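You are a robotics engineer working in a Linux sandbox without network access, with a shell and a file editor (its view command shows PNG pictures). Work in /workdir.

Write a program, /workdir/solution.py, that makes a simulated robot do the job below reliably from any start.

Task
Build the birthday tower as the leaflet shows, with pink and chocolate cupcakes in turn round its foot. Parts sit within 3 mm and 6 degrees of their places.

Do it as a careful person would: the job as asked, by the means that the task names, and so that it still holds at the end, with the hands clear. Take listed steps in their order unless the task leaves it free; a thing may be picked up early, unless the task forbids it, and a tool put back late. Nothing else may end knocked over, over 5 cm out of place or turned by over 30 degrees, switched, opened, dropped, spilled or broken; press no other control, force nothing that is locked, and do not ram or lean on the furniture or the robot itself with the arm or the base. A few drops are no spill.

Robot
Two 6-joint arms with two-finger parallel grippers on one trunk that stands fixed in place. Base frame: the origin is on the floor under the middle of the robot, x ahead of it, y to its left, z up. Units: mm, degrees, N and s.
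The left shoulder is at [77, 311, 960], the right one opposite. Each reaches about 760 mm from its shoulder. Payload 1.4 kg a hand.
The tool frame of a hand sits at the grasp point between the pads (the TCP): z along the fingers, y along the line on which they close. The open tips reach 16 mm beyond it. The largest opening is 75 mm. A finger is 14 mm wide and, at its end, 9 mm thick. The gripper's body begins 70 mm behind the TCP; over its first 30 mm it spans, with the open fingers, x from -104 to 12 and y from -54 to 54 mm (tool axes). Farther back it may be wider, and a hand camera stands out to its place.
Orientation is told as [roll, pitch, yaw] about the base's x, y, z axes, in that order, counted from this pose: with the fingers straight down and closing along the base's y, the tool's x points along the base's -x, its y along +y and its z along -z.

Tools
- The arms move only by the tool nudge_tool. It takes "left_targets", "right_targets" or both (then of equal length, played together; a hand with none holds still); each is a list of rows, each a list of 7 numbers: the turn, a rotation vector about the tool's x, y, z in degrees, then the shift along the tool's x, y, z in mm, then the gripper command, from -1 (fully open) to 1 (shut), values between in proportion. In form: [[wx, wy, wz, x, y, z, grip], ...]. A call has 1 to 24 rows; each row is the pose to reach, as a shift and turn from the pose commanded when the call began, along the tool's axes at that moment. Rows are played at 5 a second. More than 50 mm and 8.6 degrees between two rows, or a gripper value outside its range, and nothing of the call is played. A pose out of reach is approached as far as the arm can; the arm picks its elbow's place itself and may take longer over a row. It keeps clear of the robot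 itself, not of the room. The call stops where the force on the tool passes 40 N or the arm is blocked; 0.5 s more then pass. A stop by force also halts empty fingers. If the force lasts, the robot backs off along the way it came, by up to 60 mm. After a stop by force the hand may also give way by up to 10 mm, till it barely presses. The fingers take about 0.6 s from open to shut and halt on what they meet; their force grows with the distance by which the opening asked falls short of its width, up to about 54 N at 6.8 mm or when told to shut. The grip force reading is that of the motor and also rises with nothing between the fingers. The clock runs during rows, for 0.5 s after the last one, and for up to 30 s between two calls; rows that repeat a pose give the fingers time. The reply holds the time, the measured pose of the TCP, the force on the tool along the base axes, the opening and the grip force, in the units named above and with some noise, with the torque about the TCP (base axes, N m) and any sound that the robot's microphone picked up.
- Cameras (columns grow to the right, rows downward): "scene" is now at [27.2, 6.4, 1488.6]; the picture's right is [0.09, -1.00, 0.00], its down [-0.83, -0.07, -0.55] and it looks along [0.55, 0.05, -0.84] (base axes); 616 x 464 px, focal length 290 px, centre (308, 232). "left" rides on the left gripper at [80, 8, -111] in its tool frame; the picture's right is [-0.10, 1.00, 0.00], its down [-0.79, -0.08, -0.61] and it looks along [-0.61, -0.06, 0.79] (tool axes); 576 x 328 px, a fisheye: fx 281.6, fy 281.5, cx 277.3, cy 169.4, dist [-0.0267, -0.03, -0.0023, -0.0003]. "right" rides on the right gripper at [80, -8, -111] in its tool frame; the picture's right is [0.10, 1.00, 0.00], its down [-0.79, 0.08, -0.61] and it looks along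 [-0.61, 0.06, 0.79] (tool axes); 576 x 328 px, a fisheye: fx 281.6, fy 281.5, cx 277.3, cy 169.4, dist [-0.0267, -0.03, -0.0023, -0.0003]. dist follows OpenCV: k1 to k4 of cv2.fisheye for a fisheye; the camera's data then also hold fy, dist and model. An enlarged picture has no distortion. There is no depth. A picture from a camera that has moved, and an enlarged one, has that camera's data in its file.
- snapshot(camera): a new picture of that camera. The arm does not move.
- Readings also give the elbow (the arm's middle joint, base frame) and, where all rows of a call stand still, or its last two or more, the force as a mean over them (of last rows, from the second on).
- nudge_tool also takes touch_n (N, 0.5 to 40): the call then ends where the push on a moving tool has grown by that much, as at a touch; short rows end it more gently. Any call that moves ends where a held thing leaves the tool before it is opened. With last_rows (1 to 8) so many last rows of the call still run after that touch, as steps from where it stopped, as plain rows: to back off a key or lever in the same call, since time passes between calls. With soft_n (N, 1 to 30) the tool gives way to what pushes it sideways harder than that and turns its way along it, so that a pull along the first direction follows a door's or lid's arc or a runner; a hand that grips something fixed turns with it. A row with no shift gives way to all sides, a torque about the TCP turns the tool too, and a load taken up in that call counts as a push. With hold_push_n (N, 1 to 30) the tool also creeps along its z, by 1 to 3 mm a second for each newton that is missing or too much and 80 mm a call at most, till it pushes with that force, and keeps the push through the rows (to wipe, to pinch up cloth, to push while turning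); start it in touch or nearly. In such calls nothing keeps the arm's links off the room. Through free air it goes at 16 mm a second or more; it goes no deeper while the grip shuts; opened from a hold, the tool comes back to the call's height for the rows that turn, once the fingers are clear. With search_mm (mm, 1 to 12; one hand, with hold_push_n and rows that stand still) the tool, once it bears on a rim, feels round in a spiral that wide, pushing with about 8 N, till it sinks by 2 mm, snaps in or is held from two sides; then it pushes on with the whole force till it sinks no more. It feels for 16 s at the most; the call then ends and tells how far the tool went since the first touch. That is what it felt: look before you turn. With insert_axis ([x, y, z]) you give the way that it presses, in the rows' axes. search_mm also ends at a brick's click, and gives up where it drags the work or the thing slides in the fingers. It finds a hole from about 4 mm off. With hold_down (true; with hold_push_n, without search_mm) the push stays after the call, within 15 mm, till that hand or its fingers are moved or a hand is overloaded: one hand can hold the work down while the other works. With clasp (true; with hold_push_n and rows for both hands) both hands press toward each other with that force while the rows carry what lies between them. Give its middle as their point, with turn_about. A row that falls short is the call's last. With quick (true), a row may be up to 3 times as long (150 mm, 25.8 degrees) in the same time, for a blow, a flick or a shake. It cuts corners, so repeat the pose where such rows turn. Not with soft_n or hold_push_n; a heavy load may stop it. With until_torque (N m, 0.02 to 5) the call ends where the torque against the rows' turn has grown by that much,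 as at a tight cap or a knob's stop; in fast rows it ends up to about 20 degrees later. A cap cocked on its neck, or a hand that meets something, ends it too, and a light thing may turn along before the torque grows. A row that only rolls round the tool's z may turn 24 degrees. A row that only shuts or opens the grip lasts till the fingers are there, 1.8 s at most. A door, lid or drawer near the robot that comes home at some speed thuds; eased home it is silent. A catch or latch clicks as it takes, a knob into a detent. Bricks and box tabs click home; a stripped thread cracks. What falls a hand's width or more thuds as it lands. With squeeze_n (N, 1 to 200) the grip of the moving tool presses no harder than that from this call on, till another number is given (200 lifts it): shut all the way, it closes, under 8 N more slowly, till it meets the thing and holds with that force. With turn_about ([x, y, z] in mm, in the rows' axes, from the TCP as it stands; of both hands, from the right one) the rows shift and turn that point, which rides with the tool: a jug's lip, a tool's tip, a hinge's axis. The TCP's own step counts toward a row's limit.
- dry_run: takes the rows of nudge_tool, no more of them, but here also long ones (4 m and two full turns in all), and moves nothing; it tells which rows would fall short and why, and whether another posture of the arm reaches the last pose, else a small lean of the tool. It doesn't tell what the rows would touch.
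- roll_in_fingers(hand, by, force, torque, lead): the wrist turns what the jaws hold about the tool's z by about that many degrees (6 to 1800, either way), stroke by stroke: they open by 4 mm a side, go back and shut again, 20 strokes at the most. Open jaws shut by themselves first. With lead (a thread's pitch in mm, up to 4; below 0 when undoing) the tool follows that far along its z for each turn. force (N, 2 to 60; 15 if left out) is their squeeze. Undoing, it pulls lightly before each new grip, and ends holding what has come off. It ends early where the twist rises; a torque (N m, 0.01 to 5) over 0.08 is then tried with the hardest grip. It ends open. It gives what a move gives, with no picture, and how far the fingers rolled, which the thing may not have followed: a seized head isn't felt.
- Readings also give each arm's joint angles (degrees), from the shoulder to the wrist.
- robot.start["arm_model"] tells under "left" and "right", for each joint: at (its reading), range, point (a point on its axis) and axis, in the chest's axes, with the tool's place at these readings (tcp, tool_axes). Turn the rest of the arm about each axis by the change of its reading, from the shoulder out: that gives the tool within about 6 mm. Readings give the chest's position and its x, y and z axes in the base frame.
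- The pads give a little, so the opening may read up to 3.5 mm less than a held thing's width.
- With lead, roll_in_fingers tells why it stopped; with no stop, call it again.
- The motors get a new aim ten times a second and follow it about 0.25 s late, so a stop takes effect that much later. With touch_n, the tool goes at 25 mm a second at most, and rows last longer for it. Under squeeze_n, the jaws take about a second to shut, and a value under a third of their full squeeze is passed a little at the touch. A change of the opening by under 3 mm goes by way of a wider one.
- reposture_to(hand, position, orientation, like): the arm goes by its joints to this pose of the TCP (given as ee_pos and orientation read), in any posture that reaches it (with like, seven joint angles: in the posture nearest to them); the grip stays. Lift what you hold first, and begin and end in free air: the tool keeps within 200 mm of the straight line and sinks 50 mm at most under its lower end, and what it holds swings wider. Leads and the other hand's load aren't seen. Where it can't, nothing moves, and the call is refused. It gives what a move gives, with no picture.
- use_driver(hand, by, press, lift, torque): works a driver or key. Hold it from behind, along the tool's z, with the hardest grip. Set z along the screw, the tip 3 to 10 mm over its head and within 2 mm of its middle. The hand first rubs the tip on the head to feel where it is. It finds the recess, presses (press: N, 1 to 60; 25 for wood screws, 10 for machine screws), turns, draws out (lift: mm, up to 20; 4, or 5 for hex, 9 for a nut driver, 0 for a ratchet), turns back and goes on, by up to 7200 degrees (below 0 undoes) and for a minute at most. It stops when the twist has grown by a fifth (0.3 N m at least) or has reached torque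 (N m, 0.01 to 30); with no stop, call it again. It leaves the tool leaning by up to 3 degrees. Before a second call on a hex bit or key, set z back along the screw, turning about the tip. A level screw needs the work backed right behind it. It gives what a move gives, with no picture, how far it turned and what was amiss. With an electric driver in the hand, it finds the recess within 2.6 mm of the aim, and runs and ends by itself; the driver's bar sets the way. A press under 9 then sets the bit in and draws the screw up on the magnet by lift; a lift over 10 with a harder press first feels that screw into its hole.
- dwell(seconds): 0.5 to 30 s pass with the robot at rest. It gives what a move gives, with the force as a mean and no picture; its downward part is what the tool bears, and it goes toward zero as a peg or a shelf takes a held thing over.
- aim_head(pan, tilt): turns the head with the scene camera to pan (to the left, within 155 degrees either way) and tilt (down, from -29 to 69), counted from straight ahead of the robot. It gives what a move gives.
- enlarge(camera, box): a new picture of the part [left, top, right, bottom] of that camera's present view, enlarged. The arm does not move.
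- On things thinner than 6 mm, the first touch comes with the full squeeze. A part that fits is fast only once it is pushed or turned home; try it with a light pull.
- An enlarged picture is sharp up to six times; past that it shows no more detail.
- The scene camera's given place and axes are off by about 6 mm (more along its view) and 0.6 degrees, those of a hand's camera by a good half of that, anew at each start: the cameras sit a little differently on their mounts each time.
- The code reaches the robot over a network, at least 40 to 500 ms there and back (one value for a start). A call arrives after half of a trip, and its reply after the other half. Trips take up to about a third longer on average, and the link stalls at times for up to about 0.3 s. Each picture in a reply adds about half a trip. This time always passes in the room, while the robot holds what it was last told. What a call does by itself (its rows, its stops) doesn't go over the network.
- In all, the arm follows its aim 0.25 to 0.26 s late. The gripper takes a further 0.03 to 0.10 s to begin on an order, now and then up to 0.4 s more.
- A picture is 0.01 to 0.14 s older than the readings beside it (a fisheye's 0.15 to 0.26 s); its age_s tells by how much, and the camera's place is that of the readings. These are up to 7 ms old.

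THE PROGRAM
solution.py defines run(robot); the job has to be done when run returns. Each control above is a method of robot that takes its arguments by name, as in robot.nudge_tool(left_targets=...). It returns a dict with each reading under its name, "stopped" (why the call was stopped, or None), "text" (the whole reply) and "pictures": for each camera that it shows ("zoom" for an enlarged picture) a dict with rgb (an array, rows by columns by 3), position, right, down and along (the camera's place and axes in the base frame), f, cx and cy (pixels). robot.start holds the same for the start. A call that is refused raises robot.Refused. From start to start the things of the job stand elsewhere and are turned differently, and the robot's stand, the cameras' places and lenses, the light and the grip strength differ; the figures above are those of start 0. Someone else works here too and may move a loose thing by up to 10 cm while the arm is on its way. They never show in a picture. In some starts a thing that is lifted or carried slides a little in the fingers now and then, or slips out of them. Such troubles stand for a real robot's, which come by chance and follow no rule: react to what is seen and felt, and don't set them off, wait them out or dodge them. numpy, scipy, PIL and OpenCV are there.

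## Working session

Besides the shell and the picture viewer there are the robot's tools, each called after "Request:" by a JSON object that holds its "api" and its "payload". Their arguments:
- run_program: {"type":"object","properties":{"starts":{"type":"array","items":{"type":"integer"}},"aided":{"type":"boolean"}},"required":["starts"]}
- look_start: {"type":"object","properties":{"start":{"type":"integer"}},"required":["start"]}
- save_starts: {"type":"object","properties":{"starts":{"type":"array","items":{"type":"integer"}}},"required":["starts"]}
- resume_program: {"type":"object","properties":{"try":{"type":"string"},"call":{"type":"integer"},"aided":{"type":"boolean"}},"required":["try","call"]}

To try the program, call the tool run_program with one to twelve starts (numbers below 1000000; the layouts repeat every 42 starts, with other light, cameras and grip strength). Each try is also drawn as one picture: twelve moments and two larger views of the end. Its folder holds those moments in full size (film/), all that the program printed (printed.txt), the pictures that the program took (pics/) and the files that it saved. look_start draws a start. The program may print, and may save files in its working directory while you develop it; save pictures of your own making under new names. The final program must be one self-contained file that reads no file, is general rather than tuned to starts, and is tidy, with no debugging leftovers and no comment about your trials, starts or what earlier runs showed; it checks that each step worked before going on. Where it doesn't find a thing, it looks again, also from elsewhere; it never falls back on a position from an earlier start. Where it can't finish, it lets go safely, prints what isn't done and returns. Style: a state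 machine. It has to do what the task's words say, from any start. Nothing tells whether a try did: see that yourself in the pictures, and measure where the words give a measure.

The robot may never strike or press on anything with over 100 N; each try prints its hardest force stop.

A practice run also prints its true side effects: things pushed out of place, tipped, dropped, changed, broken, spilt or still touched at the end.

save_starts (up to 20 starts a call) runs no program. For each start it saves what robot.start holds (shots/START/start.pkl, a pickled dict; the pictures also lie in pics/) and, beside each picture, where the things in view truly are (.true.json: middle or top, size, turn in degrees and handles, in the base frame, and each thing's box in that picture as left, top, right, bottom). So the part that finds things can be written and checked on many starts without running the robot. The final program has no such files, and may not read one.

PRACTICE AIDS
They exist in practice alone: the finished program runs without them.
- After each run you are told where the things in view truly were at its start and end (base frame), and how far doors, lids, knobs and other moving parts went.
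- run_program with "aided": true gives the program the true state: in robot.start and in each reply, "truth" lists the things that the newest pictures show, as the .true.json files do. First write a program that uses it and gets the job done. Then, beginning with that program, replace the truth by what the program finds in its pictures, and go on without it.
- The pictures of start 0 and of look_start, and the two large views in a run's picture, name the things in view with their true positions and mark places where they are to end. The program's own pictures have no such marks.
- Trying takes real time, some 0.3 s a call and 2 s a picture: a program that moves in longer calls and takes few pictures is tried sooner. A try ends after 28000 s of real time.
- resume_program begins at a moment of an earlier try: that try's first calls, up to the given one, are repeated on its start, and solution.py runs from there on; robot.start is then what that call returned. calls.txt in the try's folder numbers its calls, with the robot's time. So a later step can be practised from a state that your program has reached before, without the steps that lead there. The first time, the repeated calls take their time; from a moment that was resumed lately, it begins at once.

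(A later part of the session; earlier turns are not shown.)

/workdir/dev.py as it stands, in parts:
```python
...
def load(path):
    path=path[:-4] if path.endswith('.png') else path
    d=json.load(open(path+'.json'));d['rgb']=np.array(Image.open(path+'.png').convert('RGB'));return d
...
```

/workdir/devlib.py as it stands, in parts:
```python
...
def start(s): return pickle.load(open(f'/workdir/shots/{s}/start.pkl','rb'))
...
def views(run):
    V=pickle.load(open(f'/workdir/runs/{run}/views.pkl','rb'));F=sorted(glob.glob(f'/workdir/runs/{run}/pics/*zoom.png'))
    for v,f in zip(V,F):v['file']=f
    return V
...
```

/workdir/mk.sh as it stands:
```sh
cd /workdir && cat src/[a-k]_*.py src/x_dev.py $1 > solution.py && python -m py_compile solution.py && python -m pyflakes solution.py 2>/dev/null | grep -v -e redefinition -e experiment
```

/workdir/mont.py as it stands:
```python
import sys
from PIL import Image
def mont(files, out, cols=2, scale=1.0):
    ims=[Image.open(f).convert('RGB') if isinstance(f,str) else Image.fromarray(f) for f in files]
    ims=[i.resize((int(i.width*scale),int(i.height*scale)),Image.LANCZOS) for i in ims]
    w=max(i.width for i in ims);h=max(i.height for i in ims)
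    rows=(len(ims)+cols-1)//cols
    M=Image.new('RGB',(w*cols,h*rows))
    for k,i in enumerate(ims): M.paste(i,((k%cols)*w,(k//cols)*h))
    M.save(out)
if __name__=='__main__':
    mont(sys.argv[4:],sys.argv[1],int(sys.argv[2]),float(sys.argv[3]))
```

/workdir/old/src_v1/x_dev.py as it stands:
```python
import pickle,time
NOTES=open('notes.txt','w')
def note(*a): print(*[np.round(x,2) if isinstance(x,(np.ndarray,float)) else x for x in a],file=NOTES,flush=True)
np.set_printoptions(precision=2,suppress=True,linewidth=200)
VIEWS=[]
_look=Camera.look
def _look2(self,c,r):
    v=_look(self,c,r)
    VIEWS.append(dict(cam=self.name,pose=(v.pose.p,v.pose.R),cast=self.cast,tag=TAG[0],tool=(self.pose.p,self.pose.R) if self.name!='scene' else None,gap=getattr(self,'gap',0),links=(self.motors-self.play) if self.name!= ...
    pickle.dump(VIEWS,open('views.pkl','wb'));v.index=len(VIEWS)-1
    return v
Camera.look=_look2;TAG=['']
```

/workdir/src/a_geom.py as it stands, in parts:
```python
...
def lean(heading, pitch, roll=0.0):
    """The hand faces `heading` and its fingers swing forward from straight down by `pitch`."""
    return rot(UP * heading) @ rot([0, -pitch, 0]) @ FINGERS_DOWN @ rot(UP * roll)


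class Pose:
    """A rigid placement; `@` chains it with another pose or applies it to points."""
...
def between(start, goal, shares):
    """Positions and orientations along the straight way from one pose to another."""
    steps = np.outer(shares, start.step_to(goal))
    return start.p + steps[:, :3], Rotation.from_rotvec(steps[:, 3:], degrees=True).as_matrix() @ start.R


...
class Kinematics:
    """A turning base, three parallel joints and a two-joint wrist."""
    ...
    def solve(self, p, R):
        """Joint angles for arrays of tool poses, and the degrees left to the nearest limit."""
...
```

```bash
cd /workdir; cat src/f_space.py; cat src/x_dev.py src/x_skip.py; cat devlib.py
```

```text
# ---------------------------------------------------------------- room to move

# The hand as balls (x, y, z, radius) in the tool's frame; a finger's y is counted from its pad.
FINGER_BALLS = np.array([[x, r, z, r] for x, z, r in [
    (4.5, 13.5, 3), (-1, 13.5, 3), (4, 6, 3.7), (-6, 6, 3.5), (3, -2, 4.3), (-6, -2, 4.3), (-16, -2, 3.5),
    (1, -12, 6), (-12, -12, 6), (-25, -14, 5), (-1, -24, 8.5), (-18, -26, 8.5), (-36, -28, 7), (-5, -40, 12.5),
    (-30, -42, 12.5), (-55, -48, 12.5), (-5, -56, 12.5), (-30, -56, 12.5), (-82, -56, 12.5)]])
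BODY_BALLS = np.array([[x, y, -74, 12] for x in (-92, -69, -46, -23, 0) for y in (-28, 0, 28)] + [
    [-44, 0, -104, 29], [-44, 0, -132, 29], [-44, 0, -166, 33], [-88, 0, -98, 18],
    [88, 0, -122, 23], [58, 0, -120, 12], [30, 0, -120, 12]], float)


def hand_balls(gap):
    finger = FINGER_BALLS + [0, gap / 2, 0, 0]
    return np.r_[finger, finger * [1, -1, 1, 1], BODY_BALLS]


def block(centre, radius, bottom, top, half=(0, 0), yaw=0.0):
    """An upright obstacle: a rectangle of the given half sides, widened all round by `radius`."""
    return [*centre[:2], *radial(yaw)[:2], *half, radius, bottom, top]


def clearance(balls, blocks):
    """The least distance from each set of balls to any block."""
    least = np.full(balls.shape[:-2], 999.0)
    for x, y, c, s, length, width, radius, bottom, top in blocks:
        dx, dy = balls[..., 0] - x, balls[..., 1] - y
        aside = np.hypot(np.maximum(abs(c * dx + s * dy) - length, 0),
                         np.maximum(abs(c * dy - s * dx) - width, 0)) - radius
        above = np.maximum(balls[..., 2] - top, bottom - balls[..., 2])
        apart = np.hypot(np.maximum(aside, 0), np.maximum(above, 0)) + np.minimum(np.maximum(aside, above), 0)
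        least = np.minimum(least, (apart - balls[..., 3]).min(-1))
    return least


def assess(kinematics, p, R, balls, blocks):
    """For arrays of tool poses: the millimetres to the nearest obstacle and the degrees to a limit."""
    joints, room = kinematics.solve(p, R)
    centres = np.concatenate([p[..., None, :] + balls[:, :3] @ R.swapaxes(-1, -2),
                              kinematics.wrist_points(joints, p, R)], -2)
    radii = np.broadcast_to(np.r_[balls[:, 3], 38, 40][:, None], (*centres.shape[:-1], 1))
    return clearance(np.concatenate([centres, radii], -1), blocks), room


def merit(arm, stations, gap, blocks):
    """How comfortable the worst pose in each row of stations is; below zero it won't do."""
    p, R = np.array([[s.p for s in row] for row in stations]), np.array([[s.R for s in row] for row in stations])
    worth = arm.kinematics.solve(p, R)[1].min(1) - 3
    reached = worth > 0
    clear = assess(arm.kinematics, p[reached], R[reached], hand_balls(gap), blocks)[0].min(1)
    worth[reached] = np.minimum(worth[reached], clear - 2)
    return np.minimum(worth, 8)


def route(arm, goal, balls, blocks):
    """The shortest clear way to a pose, by way of up to two raised or drawn-in poses."""
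    start, kinematics = arm.pose, arm.kinematics
    ends = np.array([start.p, goal.p])
    slack = assess(kinematics, ends, np.array([start.R, goal.R]), balls, blocks)[0] - 1.5
    least_room = min(3, kinematics.solve(start.p, start.R)[1] - 1)
    known = {}

    def is_clear(first, second):
        if (first, second) not in known:
            p, R = between(first, second, np.linspace(0, 1, int(norm(second.p - first.p) / 12) + 6))
            needed = np.minimum((slack + 0.25 * norm(p[:, None] - ends, axis=2)).min(1), 20)
            joints, room = kinematics.solve(p, R)
            known[first, second] = (room.min() > least_room and abs(np.diff(joints, axis=0)).max() < 45
                                    and (assess(kinematics, p, R, balls, blocks)[0] > needed).all())
        return known[first, second]

    def vias(pose):
        inward = radial(bearing(kinematics.base - pose.p))
        return [pose + (UP * rise + inward * pull) for rise in (0, 30, 60, 100, 150, 200) for pull in (0, 50, 110)]

    def length(way):
        return sum(norm(b.p - a.p) for a, b in zip(way, way[1:]))

    for way in sorted(([start, a, b, goal] for a, b in product(vias(start), vias(goal))), key=length):
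        if is_clear(*way[:2]) and is_clear(*way[2:]) and is_clear(*way[1:3]):
            return way[1:]
    raise Setback(f'the {arm.name} arm finds no clear way')


# ---------------------------------------------------------------- what stands on the table

@dataclass(eq=False)
class Part:
    kind: Kind
    pose: Pose              # in the base frame while it is loose, in the stand's once it is seated
    seat: int = None

    def balls(self, held):
        """Balls that fill it, in the frame of the tool that holds it."""
        balls = []
        for radius, bottom, top in self.kind.bodies:
            size = min(radius, max((top - bottom) / 2, 4))
            ring = (radius - size) * radial(np.arange(0, 360, 360 if radius == size else 20))
            for height in np.linspace(bottom + size, top - size, int((top - bottom) / size / 2) + 1):
                balls += [[*point, size] for point in held @ (ring + UP * height)]
        return np.array(balls)


class Layout:
    """The parts, the stand and the things round them, as last seen."""

    def __init__(self, gauge):
        self.gauge, self.parts = gauge, []
        self.fixtures, self.front, self.back = {}, None, None

    def loose(self, kind):
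        return [part for part in self.parts if part.kind is kind and part.seat is None]

    def seated(self, *kinds):
        return [part for part in self.parts if part.kind in kinds and part.seat is not None]

    def vacant(self, kind):
        return sorted(set(range(len(kind.seats))) - {part.seat for part in self.seated(kind)})

    def pose(self, part):
        return part.pose if part.seat is None else self.gauge.stand() @ part.pose

    def support(self, kind):
        return self.pose(self.seated(CAKE)[0]) if kind is CANDLE else self.gauge.stand()

    def blocks(self, *without):
        stand = self.gauge.stand()
        blocks = [block(ORIGIN, 2000, 0, TABLE), block(stand.p, STAND_RADIUS, TABLE, DECK)]
        blocks += [block(peg, 4.3, DECK, DECK + PEG_HEIGHT) for peg in stand @ PEGS[self.vacant(PILLAR)]]
        blocks += [entry for entries in self.fixtures.values() for entry in entries]
        for part in self.parts:
            pose = self.pose(part)
            if part not in without:
                blocks += [block(pose.p, radius, pose.p[2] + low, pose.p[2] + high) for radius, low, high in part.kind.bodies]
        return blocks

    def hide(self, view, *without):
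        for part in self.parts:
            if part not in without:
                view.cover(part.kind.hull(self.pose(part)))
        return view

    def note_fixtures(self, view):
        """Places the rack, the tray and the riser under their parts, and marks what else is near."""
        pillars, candles, cakes, cupcakes = (np.array([part.pose.p for kind in kinds for part in self.loose(kind)])
                                             for kinds in ([PILLAR], [CANDLE], [CAKE], [PINK, CHOCOLATE]))
        rack = upright(*(pillars.mean(0) + candles.mean(0)) / 2, bearing(pillars.mean(0) - candles.mean(0)))
        tray = upright(*cupcakes.mean(0), bearing(np.linalg.svd(cupcakes - cupcakes.mean(0))[2][0]))
        self.front = min(candles[:, 0].min(), cupcakes[:, 0].min()) - 25
        cells = grid(360, 14) + [*cakes[0, :2], TABLE + 5]
        cells = cells[(cells[:, 1] < cakes[0, 1] - 90) & (cells[:, 0] > self.front + 25)]
        view.cover(rack @ np.array(list(product((-55, 55), (-110, 110), (-22, 0)))))
        pixels = self.hide(view).project(cells)
        light, tint = (sample(cv2.blur(image, (5, 5)), pixels) for image in (
            view.tints['light'], np.hypot(view.tints['blue'], 1.5 * view.tints['rosy'])))
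        cluttered = view.shows(pixels) & ((tint > 0.11) | (light < np.median(light) - 0.8))
        self.fixtures = {
            'rack': [block(rack.p, 0, TABLE, DECK, (45, 100), rack.yaw)]
                    + [block(peg, 4.5, DECK, DECK + PEG_HEIGHT) for peg in pillars],
            'tray': [block(tray.p, 0, TABLE, TABLE + 5, (162, 90), tray.yaw)],
            'riser': [block(cakes[0], 36, TABLE, RISER), block(cakes[0], 50, TABLE, TABLE + 4)],
            'leaflet': [block([max(self.gauge.stand().p[0], cakes[0, 0] - 70) + 220, 0], 0, TABLE, 1000, (50, 150))],
            'clutter': [block(cell, 10, TABLE, TABLE + 160) for cell in cells[cluttered]]}

    def berth(self):
        """Where the stand is best within reach of both arms, on the table and clear of the rest."""
        here = self.gauge.stand().p * [1, 1, 0]
        places = here + grid(160, 10)
        places = places[places[:, 0] >= min(self.front + 110, here[0])]
        others = self.fixtures['rack'] + self.fixtures['tray'] + self.fixtures['riser'] + [
            block(part.pose.p, part.kind.radius, 0, 0) for part in self.parts if part.seat is None]
        way = here + (places - here)[:, None] * np.linspace(0, 1, 6)[:, None]
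        balls = np.concatenate([way, np.full((*way.shape[:2], 1), STAND_RADIUS)], -1)
        clear = clearance(balls[:, :, None], [[*entry[:7], -1, 1] for entry in others])
        cost = norm(places - [440, 0, 0], axis=1) + 4 * np.maximum(28 - clear[:, -1], 0)
        cost += 1000 * (clear.min(1) < min(clear[0, 0] - 2, 15))
        return places[cost.argmin()] + UP * DECK




# ---- development hooks
import pickle,time,traceback
NOTES=open('notes.txt','w');CALLS=[0,0.];T0=time.time()
def note(*a): print(CALLS[0],'%.0f'%CALLS[1],*[np.round(x,2) if isinstance(x,(np.ndarray,float)) else x for x in a],file=NOTES,flush=True)
np.set_printoptions(precision=2,suppress=True,linewidth=220,legacy='1.25')
VIEWS=[];JOB=[None]
_look=Camera.look
def _look2(self,c,r):
    v=_look(self,c,r);j=JOB[0]
    VIEWS.append(dict(cam=self.name,call=CALLS[0],pose=(v.pose.p,v.pose.R),cast=self.cast,tag='',tool=(self.pose.p,self.pose.R) if self.name!='scene' else None,gap=getattr(self,'gap',0),held=j.held and (j.held.p,j.held.R),stand=j.gauge.state[30:].copy(),
      parts=[(p.kind.name,j.layout.pose(p).p,j.layout.pose(p).R,p is j.part) for p in j.layout.parts]))
    pickle.dump(VIEWS,open('views.pkl','wb'))
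    return v
Camera.look=_look2
class _Spy:
    def __init__(s,r):s.r=r;s.start=r.start;s.Refused=r.Refused
    def __getattr__(s,n):
        f=getattr(s.r,n)
        def g(**k):
            r=f(**k);CALLS[0]+=1;CALLS[1]=r.get('time',CALLS[1]);s.last=r
            for line in r.get('text','').split('\n'):
                if 'thud' in line or 'click' in line or 'sound' in line or 'heard' in line:note('SOUND',line[:200])
            if r.get('stopped'):note('STOPPED',r['stopped'])
            return r
        return g
_settle=Arm.settle
def _settle2(self,goal,point=ORIGIN,*a,**k):
    n=CALLS[0];e=goal@point-self.pose@point;_settle(self,goal,point,*a,**k);note('  settle',CALLS[0]-n,e,goal@point-self.pose@point,self.pose.step_to(goal)[3:])
Arm.settle=_settle2
def run(robot):
    JOB[0]=Job(_Spy(robot))
    try:
        if 'experiment' in globals():experiment(JOB[0])
        else:JOB[0].run()
    except Exception:note(traceback.format_exc());raise
    note('real',time.time()-T0)
STEPS[:]=[PILLAR,PINK,CHOCOLATE,CAKE,CANDLE]
_choose=Job.choose
def choose(self):
    if not self.layout.vacant(CHOCOLATE):return self.finish
    return _choose(self)
Job.choose=choose
import pickle,glob,sys,time,os
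for _f in sorted(glob.glob('/workdir/src/[a-k]_*.py')): exec(compile(open(_f).read(),_f,'exec'))
from dev import *
from mont import mont
np.set_printoptions(precision=2,suppress=True,linewidth=200)
def start(s): return pickle.load(open(f'/workdir/shots/{s}/start.pkl','rb'))
def tool_read(r,side): return Pose(r[side+'_ee_pos'],Rotation.from_euler('xyz',r[side+'_orientation'],degrees=True).as_matrix()@FINGERS_DOWN)
def draw(view,sights,k=1,rgb=None,rad=1.2):
    im=cv2.resize(view.lens['rgb'] if rgb is None else rgb,None,fx=k,fy=k,interpolation=cv2.INTER_CUBIC)
    for s in sights:
        u=view.project(s.pose@s.outline.points)
        for p,m,o in zip(u,s.met,view.shows(u)):
            if o: cv2.circle(im,tuple(int(x) for x in (p*k+(k-1)/2)*16),int(16*rad),(0,255,0) if m else (255,0,0),-1,cv2.LINE_AA,4)
    return im
def crop(im,view,pts,k=1,pad=25):
    u=view.project(np.array(pts))*k;a=np.maximum(u.min(0)-pad,0).astype(int);b=(u.max(0)+pad).astype(int)
    return im[a[1]:b[1],a[0]:b[0]]
def views(run):
    V=pickle.load(open(f'/workdir/runs/{run}/views.pkl','rb'));F=sorted(glob.glob(f'/workdir/runs/{run}/pics/*zoom.png'))
    for v,f in zip(V,F):v['file']=f
    return V
def mkview(d):
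    v=View(load(d['file']),Pose(*d['pose']),d['cast'])
    if d['cam']!='scene' and d['tag']!='fingers':
        for side in (-1,1):v.cover(Pose(*d['tool'])@((FINGER_HULL+[0,d['gap']/2,0])*[1,side,1]))
    return v
PANOS=[0,4,6,11,12,15,17,18,5,8,9,2]
def pano(s):
    d=pickle.load(open(f'/workdir/runs/011_start{s}/pano.pkl','rb'));im=d['pic']['rgb']+1.;tiles=[im[j*464:j*464+464,i*616:i*616+616] for j in range(2) for i in range(3)]
    for k in (0,2,3,4,5):tiles[k]*=np.median(tiles[k-3][-1]/tiles[k][0] if k>2 else tiles[1][:,-(k>0)]/tiles[k][:,-(k==0)])
    d['pic']['rgb']=np.clip(im,0,255).astype('u1');return View(d['pic'],camera_pose(d['pic']),d['cast']),d['t0']
def pano2(s):
    f=f'/workdir/tmp/pose{s}.pkl';v,T=pano(s)
    if not os.path.exists(f):
        S=spot_stand(v);t=T[0];tp=upright(*t['centre'][:2],DECK,S.pose.yaw-wrap(S.pose.yaw-t['yaw'],90))
        P=tp@S.pose.inv()@v.pose;pickle.dump((P.p,P.R),open(f,'wb'))
    v.pose=Pose(*pickle.load(open(f,'rb')));return v,T
```

```bash
cd /workdir; cat src/g_job.py
```

```text
# ---------------------------------------------------------------- the job

STANDOFF = 50.0         # an empty hand pauses this far back along its fingers
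HOVER = 12.0            # a carried part pauses this far over the mouth of its seat
SECTOR = 62.0           # rings this far round from the arm's side of the stand are in easy reach
PLAY = 13.0             # the open fingers are this much wider than the part


def backed(pose, distance=STANDOFF):
    return pose + -distance * pose.R[:, 2]


def holds(kind):
    """The ways to grip a part, as lists of tool poses in its frame that differ only in heading."""
    if kind is CAKE:
        return [[Pose(UP * kind.waist, lean(heading, 90, roll)) @ Pose(-np.array(centre)) for heading in range(0, 360, 5)]
                for roll in (90, -90) for centre in ((67.5, 0, 0), (64, 0, 37))]
    depth = 5 if kind.width > 30 else 2
    return [[Pose(UP * kind.waist, lean(heading, pitch)) @ Pose(-depth * UP) for heading in range(0, 360, 10)]
            for pitch in range(20, 51, 5)]


def awkwardness(arm, tool, kind):
    """A small cost for twisting the hand out of the arm's plane or off the part's best lean."""
    heading = bearing(np.cross(tool.R[:, 1], UP))
    pitch = np.degrees(np.arccos(-tool.R[2, 2]))
    return 0.02 * abs(wrap(heading - bearing(tool.p - arm.kinematics.base))) + 0.1 * abs(pitch - kind.pitch)


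class Job:
    """The state machine: each state is a method that returns the next one."""

    def __init__(self, robot):
        self.robot, self.gauge = robot, Gauge()
        self.arms = {name: Arm(robot, self.gauge, name) for name in ('left', 'right')}
        self.layout, self.scene = Layout(self.gauge), None
        self.arm = self.part = self.seat = self.held = self.hold = self.turning = None
        self.berth, self.parked = None, set()

    def run(self):
        state, setbacks = self.survey, 0
        while state:
            try:
                note('STATE', state.__name__)
                state = state()
            except Setback as setback:
                print(f'Setback: {setback}.')
                note('SETBACK', setback)
                setbacks += 1
                state = self.recover if setbacks < MAX_SETBACKS else None

    # ---- moves

    def travel(self, arm, goal):
        balls = hand_balls(arm.gap)
        if self.held:
            balls = np.r_[balls, self.part.balls(self.held)]
        self.parked.discard(arm)
        arm.move(*route(arm, goal, balls, self.layout.blocks(self.held and self.part)), speed=130 if self.held else 200)

    def park(self, *arms):
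        for arm in set(arms) - self.parked:
            side = np.sign(arm.kinematics.base[1])
            pose = Pose([190, 540 * side, 1020], lean(35 * side, 0))
            if self.layout.parts:
                self.travel(arm, pose)
            arm.rehome(pose)
            self.parked.add(arm)

    def use(self, name):
        self.arm = self.arms[name]
        self.park(*(arm for arm in self.arms.values() if arm is not self.arm))
        return self.arm

    def sight_stand(self, camera, view, reach=0, turns=(0,)):
        """Fits the stand near where it is believed to be, and learns from the fit."""
        guess, slack = self.gauge.stand(), [30, 30, 30, 6, 6, 10]
        guesses = sweep(view, stand_model, guess, reach, 4, turns, 4) if reach else [guess]
        sighting = best_sighting(view, stand_model, guesses, slack, (20, 14, 10, 8, 6, 4, 3) if reach else (10, 7, 5))
        sighting = Sighting(view, stand_model, sighting.pose, slack, (8, 5, 3, 2))
        note('stand', camera.name, sighting.share, guess.step_to(sighting.pose))
        if sighting.share < 0.45:
            raise Setback('the stand is not where it was')
        camera.learn_stand(sighting)
        return sighting.pose

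    # ---- states

    def survey(self):
        """Finds the stand and every loose part with the head's camera."""
        self.park(*self.arms.values())
        if not self.scene:
            self.robot.aim_head(pan=0, tilt=55)
            self.scene = Camera(self.robot, self.gauge, 'scene', self.robot.snapshot(camera='scene')['pictures']['scene'])
        view, layout = self.scene.panorama(), self.layout
        stand = spot_stand(view)
        if not stand:
            raise Setback('the stand is not to be seen')
        known = self.gauge.stand()
        pose = upright(*stand.pose.p, known.yaw + wrap(stand.pose.yaw - known.yaw, 90))
        if norm((pose.p - known.p)[:2]) > 12 or abs(wrap(pose.yaw - known.yaw)) > 3:
            self.gauge.shift_stand(pose, 50)
        self.scene.learn_stand(Sighting(view, stand_model, Pose(stand.pose.p, stand.pose.R @ rot(UP * (pose.yaw - stand.pose.yaw))),
                                        [20, 20, 10, 0.7, 0.7, 10], (3, 2)))
        view.pose = self.scene.eye()
        layout.parts = layout.seated(*STEPS)
        for kind in STEPS:
            found = [s for s in spot(view, kind, WORKSPACE + UP * kind.rest)
                     if norm((s.pose.p - pose.p)[:2]) > STAND_RADIUS][:len(layout.vacant(kind))]
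            layout.parts += [Part(kind, upright(*s.pose.p[:2], kind.rest, s.pose.yaw)) for s in found]
            note('survey', kind.name, *[(round(s.share, 2), s.pose.p.round()) for s in found])
            if len(found) < len(layout.vacant(kind)):
                raise Setback(f'a {kind.name} is not to be seen')
        if not layout.seated(*STEPS):
            layout.note_fixtures(view)
            self.berth = layout.berth()
        return self.choose

    def calibrate(self):
        """Shows the stand to a hand's camera from several sides."""
        arm, side = self.arm, np.sign(self.arm.kinematics.base[1])
        for index, (turn, pitch, height) in enumerate([(0, 20, 910), (-45, 35, 880), (40, 30, 890), (0, 5, 870)]):
            centre = self.gauge.stand().p
            heading = bearing(centre - arm.kinematics.base) + turn * side
            poses = [Pose(centre * [1, 1, 0] + UP * (height + rise) - back * radial(heading), lean(heading, pitch))
                     for back in range(60, 240, 20) for rise in (0, 30, 60)]
            clear, room = assess(arm.kinematics, np.array([p.p for p in poses]), np.array([p.R for p in poses]),
                                 hand_balls(arm.gap), self.layout.blocks())
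            fit = np.flatnonzero((clear > 40) & (room > 8))
            if len(fit):
                self.travel(arm, poses[fit[0]])
                view = self.layout.hide(arm.look(centre, 125))
                self.sight_stand(arm, view, 16 if index else 48, (0,) if index else range(-6, 7, 3))
            if not index and not arm.learn_fingers():
                raise Setback(f'the {arm.name} fingertips do not stand out')
        arm.calibrated = True
        note(self.gauge.state)
        return self.choose if self.arms['right'].calibrated else self.survey

    def choose(self):
        """Decides on the next move of the leaflet's steps."""
        layout = self.layout
        kind = next((kind for kind in STEPS if layout.vacant(kind)), None)
        if kind is None:
            return self.finish
        self.turning = self.plan_turn(kind)
        if not self.use('left' if self.turning else kind.hand).calibrated:
            return self.calibrate
        if self.turning:
            return self.turn
        self.plan_transfer(kind)
        return self.fetch

    def ring_angles(self, rings):
        """How far round these rings lie from the side of the stand that faces the left arm."""
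        stand = self.gauge.stand()
        return wrap(stand.yaw + bearing(rings) - bearing(self.arms['left'].kinematics.base - stand.p))

    def plan_turn(self, kind):
        """The empty ring by which to move the stand and the angle to turn it by, if that is called for."""
        layout = self.layout
        rings = np.concatenate([flavour.seats[layout.vacant(flavour)] for flavour in (PINK, CHOCOLATE)])
        angles = self.ring_angles(rings)
        handles = np.flatnonzero(abs(angles) <= SECTOR + 8)
        if not len(handles):
            return None
        if kind is PILLAR:
            if layout.seated(PILLAR) or norm(self.berth - self.gauge.stand().p) < 35:
                return None
            return rings[abs(angles).argmin()], 0.0
        wanted = self.ring_angles(kind.seats[layout.vacant(kind)])
        if len(rings) == 1:
            turn = wrap(self.plan_cake()[1] - self.gauge.stand().yaw + angles[0], 90) - angles[0]
            return (rings[0], turn) if abs(wrap(turn, 90)) > 8 or abs(angles[0]) > SECTOR else None
        if (abs(wanted) <= SECTOR).any() and len(handles) > 1:
            return None

        def worth(option):
            beyond = np.sort(np.maximum(abs(wrap(wanted + option[1])) - 47, 0))[:2]
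            return -beyond.sum() - 0.5 * beyond[0] - 0.05 * abs(option[1])

        return max(((rings[handle], goal - angles[handle]) for handle in handles for goal in range(-60, 61, 5)), key=worth)

    def turn(self):
        """Grips an empty ring and slides or turns the stand by it."""
        arm, (ring, angle), stand = self.arm, self.turning, self.gauge.stand()
        goal = upright(*self.berth, stand.yaw + angle)
        stages = [Pose(*stage) for stage in zip(*between(stand, goal, np.linspace(0, 1, int(abs(angle) / 12) + 2)))]
        options = [(twist, pitch) for twist in range(-40, 41, 10) for pitch in range(10, 41, 10)]
        grips = [Pose(ring + UP * 1.5, lean(bearing(-ring) + twist, pitch)) @ Pose([-3, 0, -16]) for twist, pitch in options]
        fixed = self.layout.blocks(*self.layout.seated(*STEPS))[2 + len(self.layout.vacant(PILLAR)):]
        worth = np.minimum(
            merit(arm, [[stand @ grip + UP * 8, backed(stand @ grip)] for grip in grips], 62, self.layout.blocks()),
            merit(arm, [[stage @ grip for stage in stages] + [backed(goal @ grip)] for grip in grips], 62, fixed))
        best = (worth - np.abs(options) @ [0.02, 0.03]).argmax()
        note('turn', ring, angle, goal.p, options[best], worth[best])
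        if worth[best] < 0:
            raise Setback('the stand cannot be turned from here')
        grip = grips[best]
        arm.set_gap(62)
        self.travel(arm, backed(stand @ grip))
        stand = self.sight_stand(arm, self.layout.hide(arm.look(stand.p, 125)), 8)
        arm.move(stand @ grip + UP * 7, speed=70)
        arm.settle(stand @ grip, tolerance=1.5)
        arm.set_gap(0, 30)
        note('ring gap', arm.gap)
        if abs(arm.gap - 48) > 4:
            raise Setback('the fingers missed the ring')
        grip = stand.inv() @ arm.pose
        try:
            ticks = np.linspace(0, 1, int(max(abs(angle) / 4, norm(goal.p - stand.p) / 8)) + 4)[1:]
            path = [Pose(*stage) @ grip for stage in zip(*between(stand, goal, ticks ** 2 * (3 - 2 * ticks)))]
            arm.follow([arm.kinematics.joints(pose) for pose in path], free=False)
        finally:
            arm.set_gap(62)
            self.gauge.shift_stand(arm.pose @ grip.inv(), 10)
        note('lag', goal.step_to(self.gauge.stand()))
        arm.move(backed(arm.pose + UP * 10), speed=70)
        self.sight_stand(arm, self.layout.hide(arm.look(self.gauge.stand().p, 125)), 16, range(-12, 13, 4))
        return self.choose

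    def plan_cake(self):
        """The best grip on the cake as the stand is turned now, and the turn of the stand that would suit best."""
        arm, layout, stand = self.arms['right'], self.layout, self.gauge.stand()
        part = layout.loose(CAKE)[0]
        blocks, best_now, best_ever = layout.blocks(part), (-np.inf, None), (-np.inf, 0)
        for family in holds(CAKE):
            picks = [part.pose @ hold for hold in family]
            places = [upright(*stand.p) @ Pose(CAKE.seats[0]) @ hold for hold in family]
            pick = merit(arm, [[tool, backed(tool, 30), tool + UP * 60] for tool in picks], 18, blocks)
            place = merit(arm, [[tool, backed(tool, 40), tool + UP * 30] for tool in places], 14, blocks)
            for shift in range(len(family)):
                both = np.minimum(pick, np.roll(place, -shift))
                eased = sum(np.minimum(pick, np.roll(place, -shift - k)).max() for k in (-2, -1, 0, 1, 2))
                best_ever = max(best_ever, (eased, 5 * shift))
            for quarter in range(4):
                both = np.minimum(pick, np.roll(place, -round(stand.yaw / 5) - 18 * quarter))
                if both.max() > best_now[0]:
                    best_now = both.max(), family[both.argmax()]
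            note('cake', pick.max(), place.max(), best_ever, best_now[0])
        return best_now, best_ever[1]

    def plan_transfer(self, kind):
        """Chooses a part, a seat and a grip that suits both."""
        arm, layout = self.arm, self.layout
        support, seats = layout.support(kind), layout.vacant(kind)
        if kind is CAKE:
            self.part, self.seat, (worth, self.hold) = layout.loose(kind)[0], 0, self.plan_cake()[0]
            if worth < 0:
                raise Setback('no grip on the cake has room')
            return
        if kind.hand == 'left':
            angles = dict(zip(seats, self.ring_angles(kind.seats[seats])))
            near = [seat for seat in seats if abs(angles[seat]) <= SECTOR] or seats
            self.seat = min(near, key=lambda seat: (((seat + 1) % 4 in seats) + ((seat - 1) % 4 in seats), abs(angles[seat])))
        else:
            self.seat = max(seats, key=lambda seat: norm(support @ kind.seats[seat] - arm.kinematics.base))
        target, families, gap = support @ Pose(kind.seats[self.seat]), holds(kind), kind.width + PLAY
        lift = UP * (kind.plunge + HOVER)

        def ratings(pose, blocks):
            for family in families:
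                tools = [pose @ hold for hold in family]
                worth = merit(arm, [[tool, backed(tool), tool + lift] for tool in tools], gap, blocks)
                yield worth, np.array([awkwardness(arm, tool, kind) for tool in tools])

        places, options = list(ratings(target, layout.blocks())), []
        for part in layout.loose(kind):
            for family, (pick, cost), (place, extra) in zip(families, ratings(part.pose, layout.blocks(part)), places):
                first, second = (pick - cost).argmax(), (place - extra).argmax()
                worth = min(pick[first], place[second])
                options.append((worth - cost[first] - extra[second] - 0.01 * part.pose.p[0], worth, part, family[first]))
        _, worth, self.part, self.hold = max(options, key=lambda option: option[0])
        note('plan', kind.name, self.part.pose.p, self.seat, worth, np.degrees(np.arccos(-self.hold.R[2, 2])))
        if worth < 0:
            raise Setback(f'no grip on a {kind.name} has room')

    def fetch(self):
        """Looks at the part from close by, grips it and lifts it out."""
        arm, part, kind = self.arm, self.part, self.part.kind
        arm.set_gap(kind.width + PLAY)
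        self.travel(arm, backed(part.pose @ self.hold))
        view = arm.look(part.pose @ kind.middle, 70)
        guesses = sweep(view, kind.model, part.pose, 14, 2)
        sighting = best_sighting(view, kind.model, guesses, STANDING)
        note('part', sighting.share, part.pose.step_to(sighting.pose))
        if sighting.share < 0.45:
            raise Setback(f'the {kind.name} is not where it was')
        part.pose = Pose(sighting.pose.p, part.pose.R)
        tool = part.pose @ self.hold
        arm.move(backed(tool, 12), tool, speed=70)
        arm.settle(tool, tolerance=1.2)
        arm.set_gap(0, kind.squeeze)
        note('gap', arm.gap, arm.pose.step_to(tool))
        if abs(arm.gap - kind.width) > 4:
            raise Setback(f'the fingers missed the {kind.name}')
        self.held = arm.pose.inv() @ part.pose
        self.held.p[1] -= (self.held @ (UP * kind.waist))[1]
        arm.move(arm.pose + UP * (kind.plunge + HOVER), speed=50)
        return self.carry

    def sight_held(self, view):
        """Finds how the part sits in the fingers now."""
        arm, kind = self.arm, self.part.kind
        waist = Pose(UP * kind.waist)
        expected = arm.pose @ self.held @ waist
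        across = arm.pose.R[:, 1]
        axes = np.kron(np.eye(2), np.array([np.cross(across, expected.R[:, 2]), across, expected.R[:, 2]]))
        slack = axes.T @ np.diag(np.square([1.0, 0.6, 2.5, 0.8, 3, 5])) @ axes

        def model(eye):
            return [(style, points - waist.p, *rest) for style, points, *rest in kind.model(eye + waist.p)]

        sighting = Sighting(view, model, expected, slack, (12, 8, 5, 3, 2))
        note('held', sighting.share, axes @ expected.step_to(sighting.pose), arm.gap)
        if sighting.share < 0.4 or arm.gap < kind.width - 4:
            raise Setback(f'the {kind.name} slipped')
        self.held = arm.pose.inv() @ sighting.pose @ waist.inv()

    def carry(self):
        """Brings the part over its seat, with the hand on the side that has most room."""
        arm, kind, layout = self.arm, self.part.kind, self.layout
        target = layout.support(kind) @ Pose(kind.seats[self.seat])
        tools = [target @ upright(0, 0, 0, yaw) @ self.held.inv() for yaw in range(0, 360, 90 if kind is CAKE else 10)]
        lift = UP * (kind.plunge + HOVER)
        worth = merit(arm, [[tool, backed(tool), tool + lift] for tool in tools], kind.width + PLAY, layout.blocks(self.part))
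        best = (worth - [awkwardness(arm, tool, kind) for tool in tools]).argmax()
        self.travel(arm, tools[best] + lift)
        return self.insert

    def insert(self):
        """Lines the part up with its seat as the hand's camera shows both, and sets it down."""
        arm, part, kind, layout = self.arm, self.part, self.part.kind, self.layout
        view = arm.look(arm.pose @ self.held.p, 70)
        self.sight_held(view)
        pose = arm.pose @ self.held
        view.cover(kind.hull(pose))
        seen_from = arm.eye()
        if kind is CANDLE:
            cake = layout.seated(CAKE)[0]
            layout.hide(view, part, *layout.seated(PILLAR, PINK, CHOCOLATE, CAKE))
            sighting = Sighting(view, cake_model, layout.pose(cake), [3, 3, 2, 0.4, 0.4, 3], (12, 8, 5, 3, 2))
            note('cake', sighting.share, layout.pose(cake).step_to(sighting.pose))
            support = sighting.pose
        else:
            support = self.sight_stand(arm, layout.hide(view, part))
        support = arm.eye() @ seen_from.inv() @ support
        pose = arm.pose @ self.held
        target = Pose(support @ kind.seats[self.seat], swing(pose.R[:, 2]) @ pose.R) @ self.held.inv()
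        tip = self.held @ (UP * kind.bodies[0][1])
        for attempt in range(5):
            shift = radial(bearing(target.R[:, 2]) + [0, 0, 180, 90, 270][attempt]) * 2.2 * (attempt > 0)
            arm.move(target + (shift + UP * (kind.plunge + 3)), speed=50, free=not attempt)
            arm.settle(target + (shift + UP * (kind.plunge + 2.5)), tip, 0.7)
            miss = arm.pose @ tip - target @ tip
            arm.move(target + (shift - UP * 3), speed=22, free=False)
            left = arm.pose @ tip - target @ tip
            note('insert', miss, left, arm.pose.step_to(target)[3:])
            if left[2] < min(3.5, 0.5 * kind.plunge):
                return self.release
        raise Setback(f'the {kind.name} does not go into its seat')

    def release(self):
        """Lets go, draws back and checks how the part stands."""
        arm, part, kind, layout = self.arm, self.part, self.part.kind, self.layout
        arm.set_gap(kind.width + PLAY)
        part.seat, self.held = self.seat, None
        part.pose = self.gauge.stand().inv() @ layout.support(kind) @ Pose(kind.seats[self.seat])
        arm.move(backed(arm.pose), speed=70)
        pose = layout.pose(part)
        sighting = Sighting(arm.look(pose @ kind.middle, 70), kind.model, pose, [3, 3, 1.5, 2, 2, 5])
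        note('placed', sighting.share, pose.step_to(sighting.pose))
        return self.choose

    def recover(self):
        return None

    def finish(self):
        self.park(*self.arms.values())


MAX_SETBACKS = 1


def run(robot):
    Job(robot).run()
```

View /workdir/start0/pics/000_scene.png

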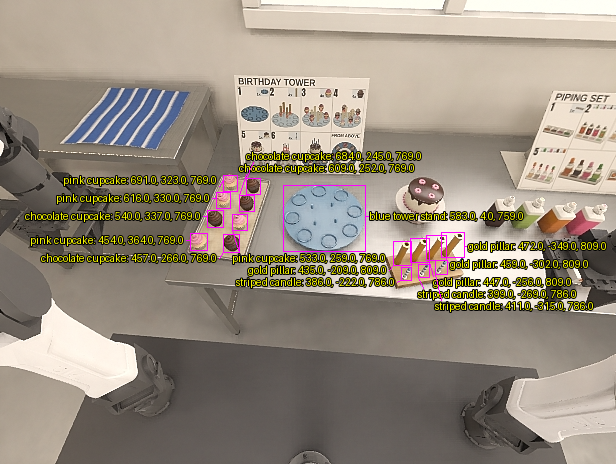

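```bash
cd /workdir; ls runs | tail -20; ls runs/012_start2; cat runs/012_start2/calls.txt | cut -c1-260; cat runs/012_start2/printed.txt; ls; cat dev.py mont.py
```

```text
006_start2
006_start3
006_start5
007_start2
008_start2
009_start2
010_start2
011_start0
011_start11
011_start12
011_start15
011_start17
011_start18
011_start2
011_start4
011_start5
011_start6
011_start8
011_start9
012_start2
calls.txt
film
film.png
notes.txt
pics
printed.txt
solution.py
views.pkl
1 1.8 s reposture_to
2 3.7 s reposture_to
3 4.9 s aim_head
4 5.1 s snapshot
5 5.3 s enlarge
6 5.5 s enlarge
7 5.7 s enlarge
8 5.9 s enlarge
9 6.1 s enlarge
10 6.3 s enlarge
11 26.5 s nudge_tool
12 26.6 s enlarge
13 27.8 s enlarge
14 32.0 s nudge_tool
15 32.1 s enlarge
16 37.1 s nudge_tool
17 37.2 s enlarge
18 40.9 s nudge_tool
19 41.0 s enlarge
Setback: the left arm finds no clear way.
__pycache__
dev.py
devlib.py
fit0.py
geo.py
mk.sh
mont.py
old
pics
runs
shots
solution.py
src
start0
t1.py
t2.py
t3.py
tmp
import json,glob,numpy as np,cv2
from PIL import Image
def load(path):
    path=path[:-4] if path.endswith('.png') else path
    d=json.load(open(path+'.json'));d['rgb']=np.array(Image.open(path+'.png').convert('RGB'));return d
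def save(p,im): Image.fromarray(im).save(p)
import sys
from PIL import Image
def mont(files, out, cols=2, scale=1.0):
    ims=[Image.open(f).convert('RGB') if isinstance(f,str) else Image.fromarray(f) for f in files]
    ims=[i.resize((int(i.width*scale),int(i.height*scale)),Image.LANCZOS) for i in ims]
    w=max(i.width for i in ims);h=max(i.height for i in ims)
    rows=(len(ims)+cols-1)//cols
    M=Image.new('RGB',(w*cols,h*rows))
    for k,i in enumerate(ims): M.paste(i,((k%cols)*w,(k//cols)*h))
    M.save(out)
if __name__=='__main__':
    mont(sys.argv[4:],sys.argv[1],int(sys.argv[2]),float(sys.argv[3]))
```

```bash
cd /workdir; export OMP_NUM_THREADS=1; cat > t1.py <<'E'
from devlib import *
r=start(2)
K=Kinematics(r['arm_model']['left'],np.array(r['chest position']))
print(K.limits, K.base)
V=pickle.load(open('runs/012_start2/views.pkl','rb'))
t=Pose(*V[-1]['tool']);print(t.p,K.solve(t.p,t.R))
for p in [(190,540,1020),(230,520,1020),(260,480,1000)]:
  g=Pose(p,lean(35,0));print(p,K.solve(g.p,g.R))
  p_,R_=between(t,g,np.linspace(0,1,12));print(K.solve(p_,R_)[1])
E
python t1.py
```

```text
[[-148.  173.]
 [ -88.  118.]
 [   2.  175.]
 [ -88.   88.]
 [   2.  178.]
 [-118.  118.]] [ 60.2 300.  919. ]
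[426.98  81.42 870.69] (array([30.75, 43.29, 69.2 , 62.64, 89.9 ,  0.08]), np.float64(25.36435303867424))
(190, 540, 1020) (array([-57.98,   9.53,  85.1 ,  85.37,  90.  , -22.98]), np.float64(2.632699967959354))
[25.36 28.25 29.18 28.61 26.82 24.07 20.74 17.17 13.63 10.19  6.66  2.63]
(230, 520, 1020) (array([-49.99,  11.21,  83.1 ,  85.69,  90.  , -14.99]), np.float64(2.3133802740285034))
[25.36 27.69 28.35 27.73 26.07 23.58 20.52 17.16 13.68 10.14  6.44  2.31]
(260, 480, 1000) (array([-41.03,   8.96,  90.34,  80.7 ,  90.  ,  -6.03]), np.float64(7.304565248965304))
[25.36 27.47 28.25 27.98 26.84 25.   22.61 19.86 16.9  13.84 10.67  7.3 ]
```

```bash
cd /workdir; export OMP_NUM_THREADS=1; sed -i 's/pose = Pose(\[190, 540 \* side, 1020\], lean(35 \* side, 0))/pose = Pose([240, 540 * side, 1020], lean(45 * side, 15))/' src/g_job.py; cat > t1.py <<'E'
from devlib import *
r=start(2)
K=Kinematics(r['arm_model']['left'],np.array(r['chest position']))
g=Pose((240,540,1020),lean(45,15));print(K.solve(g.p,g.R))
E
python t1.py; sh mk.sh src/x_skip.py
```

```text
(array([-53.17,   2.45,  92.22,  70.48,  87.89,  -7.9 ]), np.float64(17.519271320712505))
```

Request:
{"api": "run_program", "payload": {"starts": [2]}}

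```text
start 2: the program ran to its end; ended at 255 s after 135 calls; force stops 0; side effects: tw cupcake0 broken; tw cupcake0 is still touched; picture: runs/013_start2/film.png
truly, at the start (base frame, mm): blue tower stand middle [477.0, 53.0, 759.0], turned -81.0 degrees; pink cupcake middle [386.0, 426.0, 769.0], turned -89.0 degrees; chocolate cupcake middle [359.0, 305.0, 769.0], turned -14.0 degrees; pink cupcake middle [453.0, 322.0, 769.0], turned 91.0 degrees; chocolate cupcake middle [457.0, 400.0, 769.0], turned 138.0 degrees; pink cupcake middle [532.0, 397.0, 769.0], turned -175.0 degrees; chocolate cupcake middle [526.0, 294.0, 769.0], turned -136.0 degrees; pink cupcake middle [608.0, 393.0, 769.0], turned -81.0 degrees; chocolate cupcake middle [605.0, 315.0, 769.0], turned -34.0 degrees; gold pillar middle [404.0, -154.0, 809.0], turned -85.0 degrees; striped candle middle [354.0, -158.0, 786.0], turned -85.0 degrees; gold pillar middle [408.0, -202.0, 809.0], turned -85.0 degrees; striped candle middle [358.0, -206.0, 786.0], turned -85.0 degrees; gold pillar middle [412.0, -250.0, 809.0], turned -85.0 degrees; striped candle middle [362.0, -254.0, 786.0], turned -85.0 degrees; gold pillar middle [416.0, -298.0, 809.0], turned -85.0 degrees
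truly, at the end (base frame, mm): blue tower stand middle [466.0, 47.0, 759.0], turned -76.0 degrees; pink cupcake middle [385.0, 427.0, 770.0], turned -89.0 degrees; chocolate cupcake middle [359.0, 305.0, 769.0], turned -14.0 degrees; pink cupcake middle [453.0, 322.0, 769.0], turned 91.0 degrees; chocolate cupcake middle [457.0, 400.0, 769.0], turned 138.0 degrees; pink cupcake middle [532.0, 397.0, 769.0], turned -175.0 degrees; chocolate cupcake middle [526.0, 294.0, 769.0], turned -136.0 degrees; pink cupcake middle [608.0, 393.0, 769.0], turned -81.0 degrees; chocolate cupcake middle [605.0, 315.0, 769.0], turned -34.0 degrees; gold pillar middle [490.0, 86.0, 809.0], turned -120.0 degrees; striped candle middle [354.0, -158.0, 786.0], turned -85.0 degrees; gold pillar middle [443.0, 9.0, 809.0], turned -57.0 degrees; striped candle middle [358.0, -206.0, 786.0], turned -85.0 degrees; gold pillar middle [428.0, 70.0, 809.0], turned -106.0 degrees; striped candle middle [362.0, -254.0, 786.0], turned -85.0 degrees; gold pillar middle [505.0, 24.0, 809.0], turned -117.0 degrees
Setback: the fingers missed the pink cupcake.
```

```bash
cd /workdir; cat runs/013_start2/notes.txt
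```

```text
0 0 STATE survey
10 5 survey pillar (1.0, array([ 405., -157.,  762.])) (0.95, array([ 408., -205.,  762.])) (0.85, array([ 412., -252.,  762.])) (0.85, array([ 416., -300.,  762.]))
10 5 survey pink cupcake (0.87, array([539., 394., 744.])) (0.86, array([459., 320., 744.])) (0.84, array([616., 391., 744.])) (0.73, array([393., 425., 744.]))
10 5 survey chocolate cupcake (0.98, array([611., 312., 744.])) (0.98, array([463., 398., 744.])) (0.97, array([364., 303., 744.])) (0.84, array([532., 291., 744.]))
10 5 survey cake (0.68, array([ 572., -218.,  784.]))
10 5 survey candle (0.73, array([ 355., -161.,  762.])) (0.7, array([ 359., -209.,  762.])) (0.69, array([ 363., -257.,  762.])) (0.63, array([ 366., -304.,  762.]))
10 5 STATE choose
10 5 STATE calibrate
12 25 stand left 0.97 [-2.57 -1.55 -3.88 -0.72  0.73  2.67]
15 30 stand left 0.94 [ 1.01  0.09 -0.31  0.1   0.1   0.19]
17 36 stand left 0.91 [ 0.76 -0.02  0.96 -0.02 -0.18  0.15]
19 39 stand left 0.97 [-0.53  0.49  0.4  -0.11 -0.01 -0.  ]
19 39 [  0.24  -0.28   0.43  -0.42  -0.1   -2.64   2.36   1.12  -4.11   0.11   0.15   0.04   0.     0.     0.     0.     0.     0.     0.     0.     0.     0.     0.     0.    -0.47   0.43  -6.9   -0.01  -0.24  -0.06 477.13
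  51.16   9.16]
19 39 STATE survey
27 46 survey pillar (0.97, array([ 403., -155.,  762.])) (0.95, array([ 407., -203.,  762.])) (0.87, array([ 410., -251.,  762.])) (0.84, array([ 414., -298.,  762.]))
27 46 survey pink cupcake (0.93, array([535., 396., 744.])) (0.9, array([612., 393., 744.])) (0.89, array([455., 322., 744.])) (0.79, array([389., 426., 744.]))
27 46 survey chocolate cupcake (0.98, array([608., 315., 744.])) (0.98, array([459., 400., 744.])) (0.97, array([361., 305., 744.])) (0.9, array([528., 293., 744.]))
27 46 survey cake (0.72, array([ 570., -216.,  784.]))
27 46 survey candle (0.74, array([ 353., -160.,  762.])) (0.73, array([ 357., -207.,  762.])) (0.7, array([ 361., -255.,  762.])) (0.66, array([ 365., -303.,  762.]))
27 46 STATE choose
27 46 STATE turn
27 46 turn [-69.3  69.3   0. ] 0.0 [447.13  31.15 762.  ] (0, 10) 6.7
30 74 stand left 0.97 [-0.13 -1.24 -0.09 -0.03  0.   -0.23]
32 78   settle 1 [ 0.96 -0.74 -6.15] [ 0.86 -0.48  0.05] [-0.1  -0.07 -0.2 ]
33 79 ring gap 48.8
35 83 lag [18.66 11.17  0.    0.    0.    2.98]
37 85 stand left 0.95 [-0.06  3.38 -0.33 -0.09 -0.01  1.28]
37 85 STATE choose
39 91 STATE calibrate
42 97 stand right 0.79 [ 6.2  17.14 11.58  0.14 -3.78  3.  ]
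45 102 stand right 0.75 [ 3.18 -1.13 -0.34 -0.13 -0.79 -0.34]
47 107 stand right 0.89 [ 0.68 -0.31  0.74 -0.1  -0.08 -0.25]
49 111 stand right 0.79 [ 0.15  0.73  0.81  0.19 -0.04  0.19]
49 111 [  0.8   -0.62   0.95  -0.57  -0.07  -2.69   2.4    1.06  -4.27   0.09   0.14   0.03  -1.84  -0.05   0.95   2.37  -1.57   2.31  -1.76  -3.05   1.03  -0.23   0.09   0.22  -1.7    3.81  -9.5   -0.03   0.1    0.47 461.99
  42.25  12.68]
49 111 STATE choose
49 111 plan pillar [ 402.8  -155.11  762.  ] 0 7.96 30.0
49 111 STATE fetch
52 117 part 0.65 [-10.22  -7.92  -0.71   0.01   0.06  -8.9 ]
54 121   settle 1 [1.55 0.13 0.77] [0.78 0.07 0.52] [ 0.01 -0.09 -0.37]
55 122 gap 18.6 [ 0.47 -0.01  0.32  0.   -0.04 -0.38]
56 124 STATE carry
57 128 STATE insert
58 128 held 0.84 [ 0.62  0.03  1.15  0.17 -2.1   2.76] 18.6
58 128 stand right 0.67 [ 1.13  0.81  1.1   0.1  -0.24 -0.31]
66 139   settle 7 [-1.82 -0.1  -1.19] [1.55 1.22 3.19] [ 0.08 -0.43  0.51]
67 141 insert [-1.55 -1.22 15.31] [-0.36 -0.69  2.4 ] [-0.07 -0.    0.08]
67 141 STATE release
70 144 placed 0.93 [ 3.    1.88 -0.18 -0.4   0.35 -2.85]
70 144 STATE choose
70 144 plan pillar [ 414.21 -298.33  762.  ] 3 8.0 30.0
70 144 STATE fetch
73 151 part 0.73 [-13.99  -7.41  -0.78   0.05   0.05   7.03]
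77 157   settle 3 [-2.33 -0.11 -1.22] [-0.39  0.32 -0.22] [ 0.24 -0.15 -0.12]
78 158 gap 18.5 [ 0.    0.48 -0.28  0.29 -0.29 -0.11]
79 160 STATE carry
81 167 STATE insert
82 167 held 0.88 [ 0.34 -0.06  0.82  0.16 -1.87  1.46] 18.5
82 167 stand right 0.72 [ 0.5   0.02 -0.07  0.12 -0.09  0.05]
85 171   settle 2 [-1.12 -0.05 -2.93] [-0.09  0.1   0.44] [-0.04 -0.18  0.33]
86 173 insert [ 0.09 -0.1  18.06] [-0.79 -0.89  2.45] [ 0.08 -0.23  0.16]
86 173 STATE release
89 176 placed 0.89 [ 1.79  0.13 -0.34 -0.34  0.24  5.7 ]
89 176 STATE choose
89 176 plan pillar [ 410.33 -250.63  762.  ] 1 8.0 30.0
89 176 STATE fetch
92 182 part 0.88 [-12.88  -6.09  -1.51   0.12   0.11   4.77]
94 186   settle 1 [ 0.65 -1.15 -0.37] [ 0.29  0.45 -0.03] [ 0.46  0.33 -0.18]
95 187 gap 18.7 [ 0.6   0.48 -0.08  0.48  0.25 -0.24]
96 189 STATE carry
97 195 STATE insert
98 195 held 1.0 [ 0.64 -0.26  0.69 -0.36 -0.93  6.3 ] 18.7
98 195 stand right 0.67 [ 0.44  0.15 -0.04 -0.09 -0.11 -0.38]
104 203   settle 5 [0.89 1.49 1.6 ] [0.19 0.48 0.56] [-0.49 -0.2   0.58]
105 205 insert [-0.19 -0.48 17.94] [-0.86 -0.56  2.22] [-0.19 -0.03  0.13]
105 205 STATE release
108 208 placed 0.87 [ 2.2   1.39 -0.47 -0.53  0.54  6.38]
108 208 STATE choose
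108 208 plan pillar [ 406.57 -202.93  762.  ] 2 8.0 30.0
108 208 STATE fetch
111 214 part 0.97 [-13.26  -4.96  -1.62  -0.18  -0.18   4.41]
113 217   settle 1 [-1.23  0.44 -1.16] [-0.58  0.11 -0.25] [-0.22 -0.29 -0.19]
114 219 gap 19.0 [-0.27  0.16 -0.14 -0.13 -0.35 -0.19]
115 220 STATE carry
116 224 STATE insert
117 224 held 0.86 [ 0.1   0.21  1.61  0.08 -0.94 -0.08] 19.0
117 224 stand right 0.7 [-0.92  0.09 -0.07  0.06  0.07 -0.03]
120 229   settle 2 [-2.07 -0.35 -1.49] [0.18 0.51 0.59] [-0.04 -0.08  0.55]
121 231 insert [-0.18 -0.51 17.91] [-0.49  0.08  0.93] [-0.18  0.01 -0.03]
121 231 STATE release
124 234 placed 0.85 [ 0.78  0.87 -0.13 -0.28  0.17  0.32]
124 234 STATE choose
127 242 plan pink cupcake [388.62 425.66 744.  ] 1 5.81 25.0
127 242 STATE fetch
130 247 part 0.91 [-5.03 -2.03  0.84  0.01 -0.01  1.94]
134 254   settle 3 [-2.88 -1.05 -0.3 ] [0.41 0.3  0.58] [ 0.26 -0.73  0.46]
135 255 gap 39.9 [-0.21  0.06  0.25  0.23 -0.65  0.46]
135 255 SETBACK the fingers missed the pink cupcake
135 255 real 217.64
```

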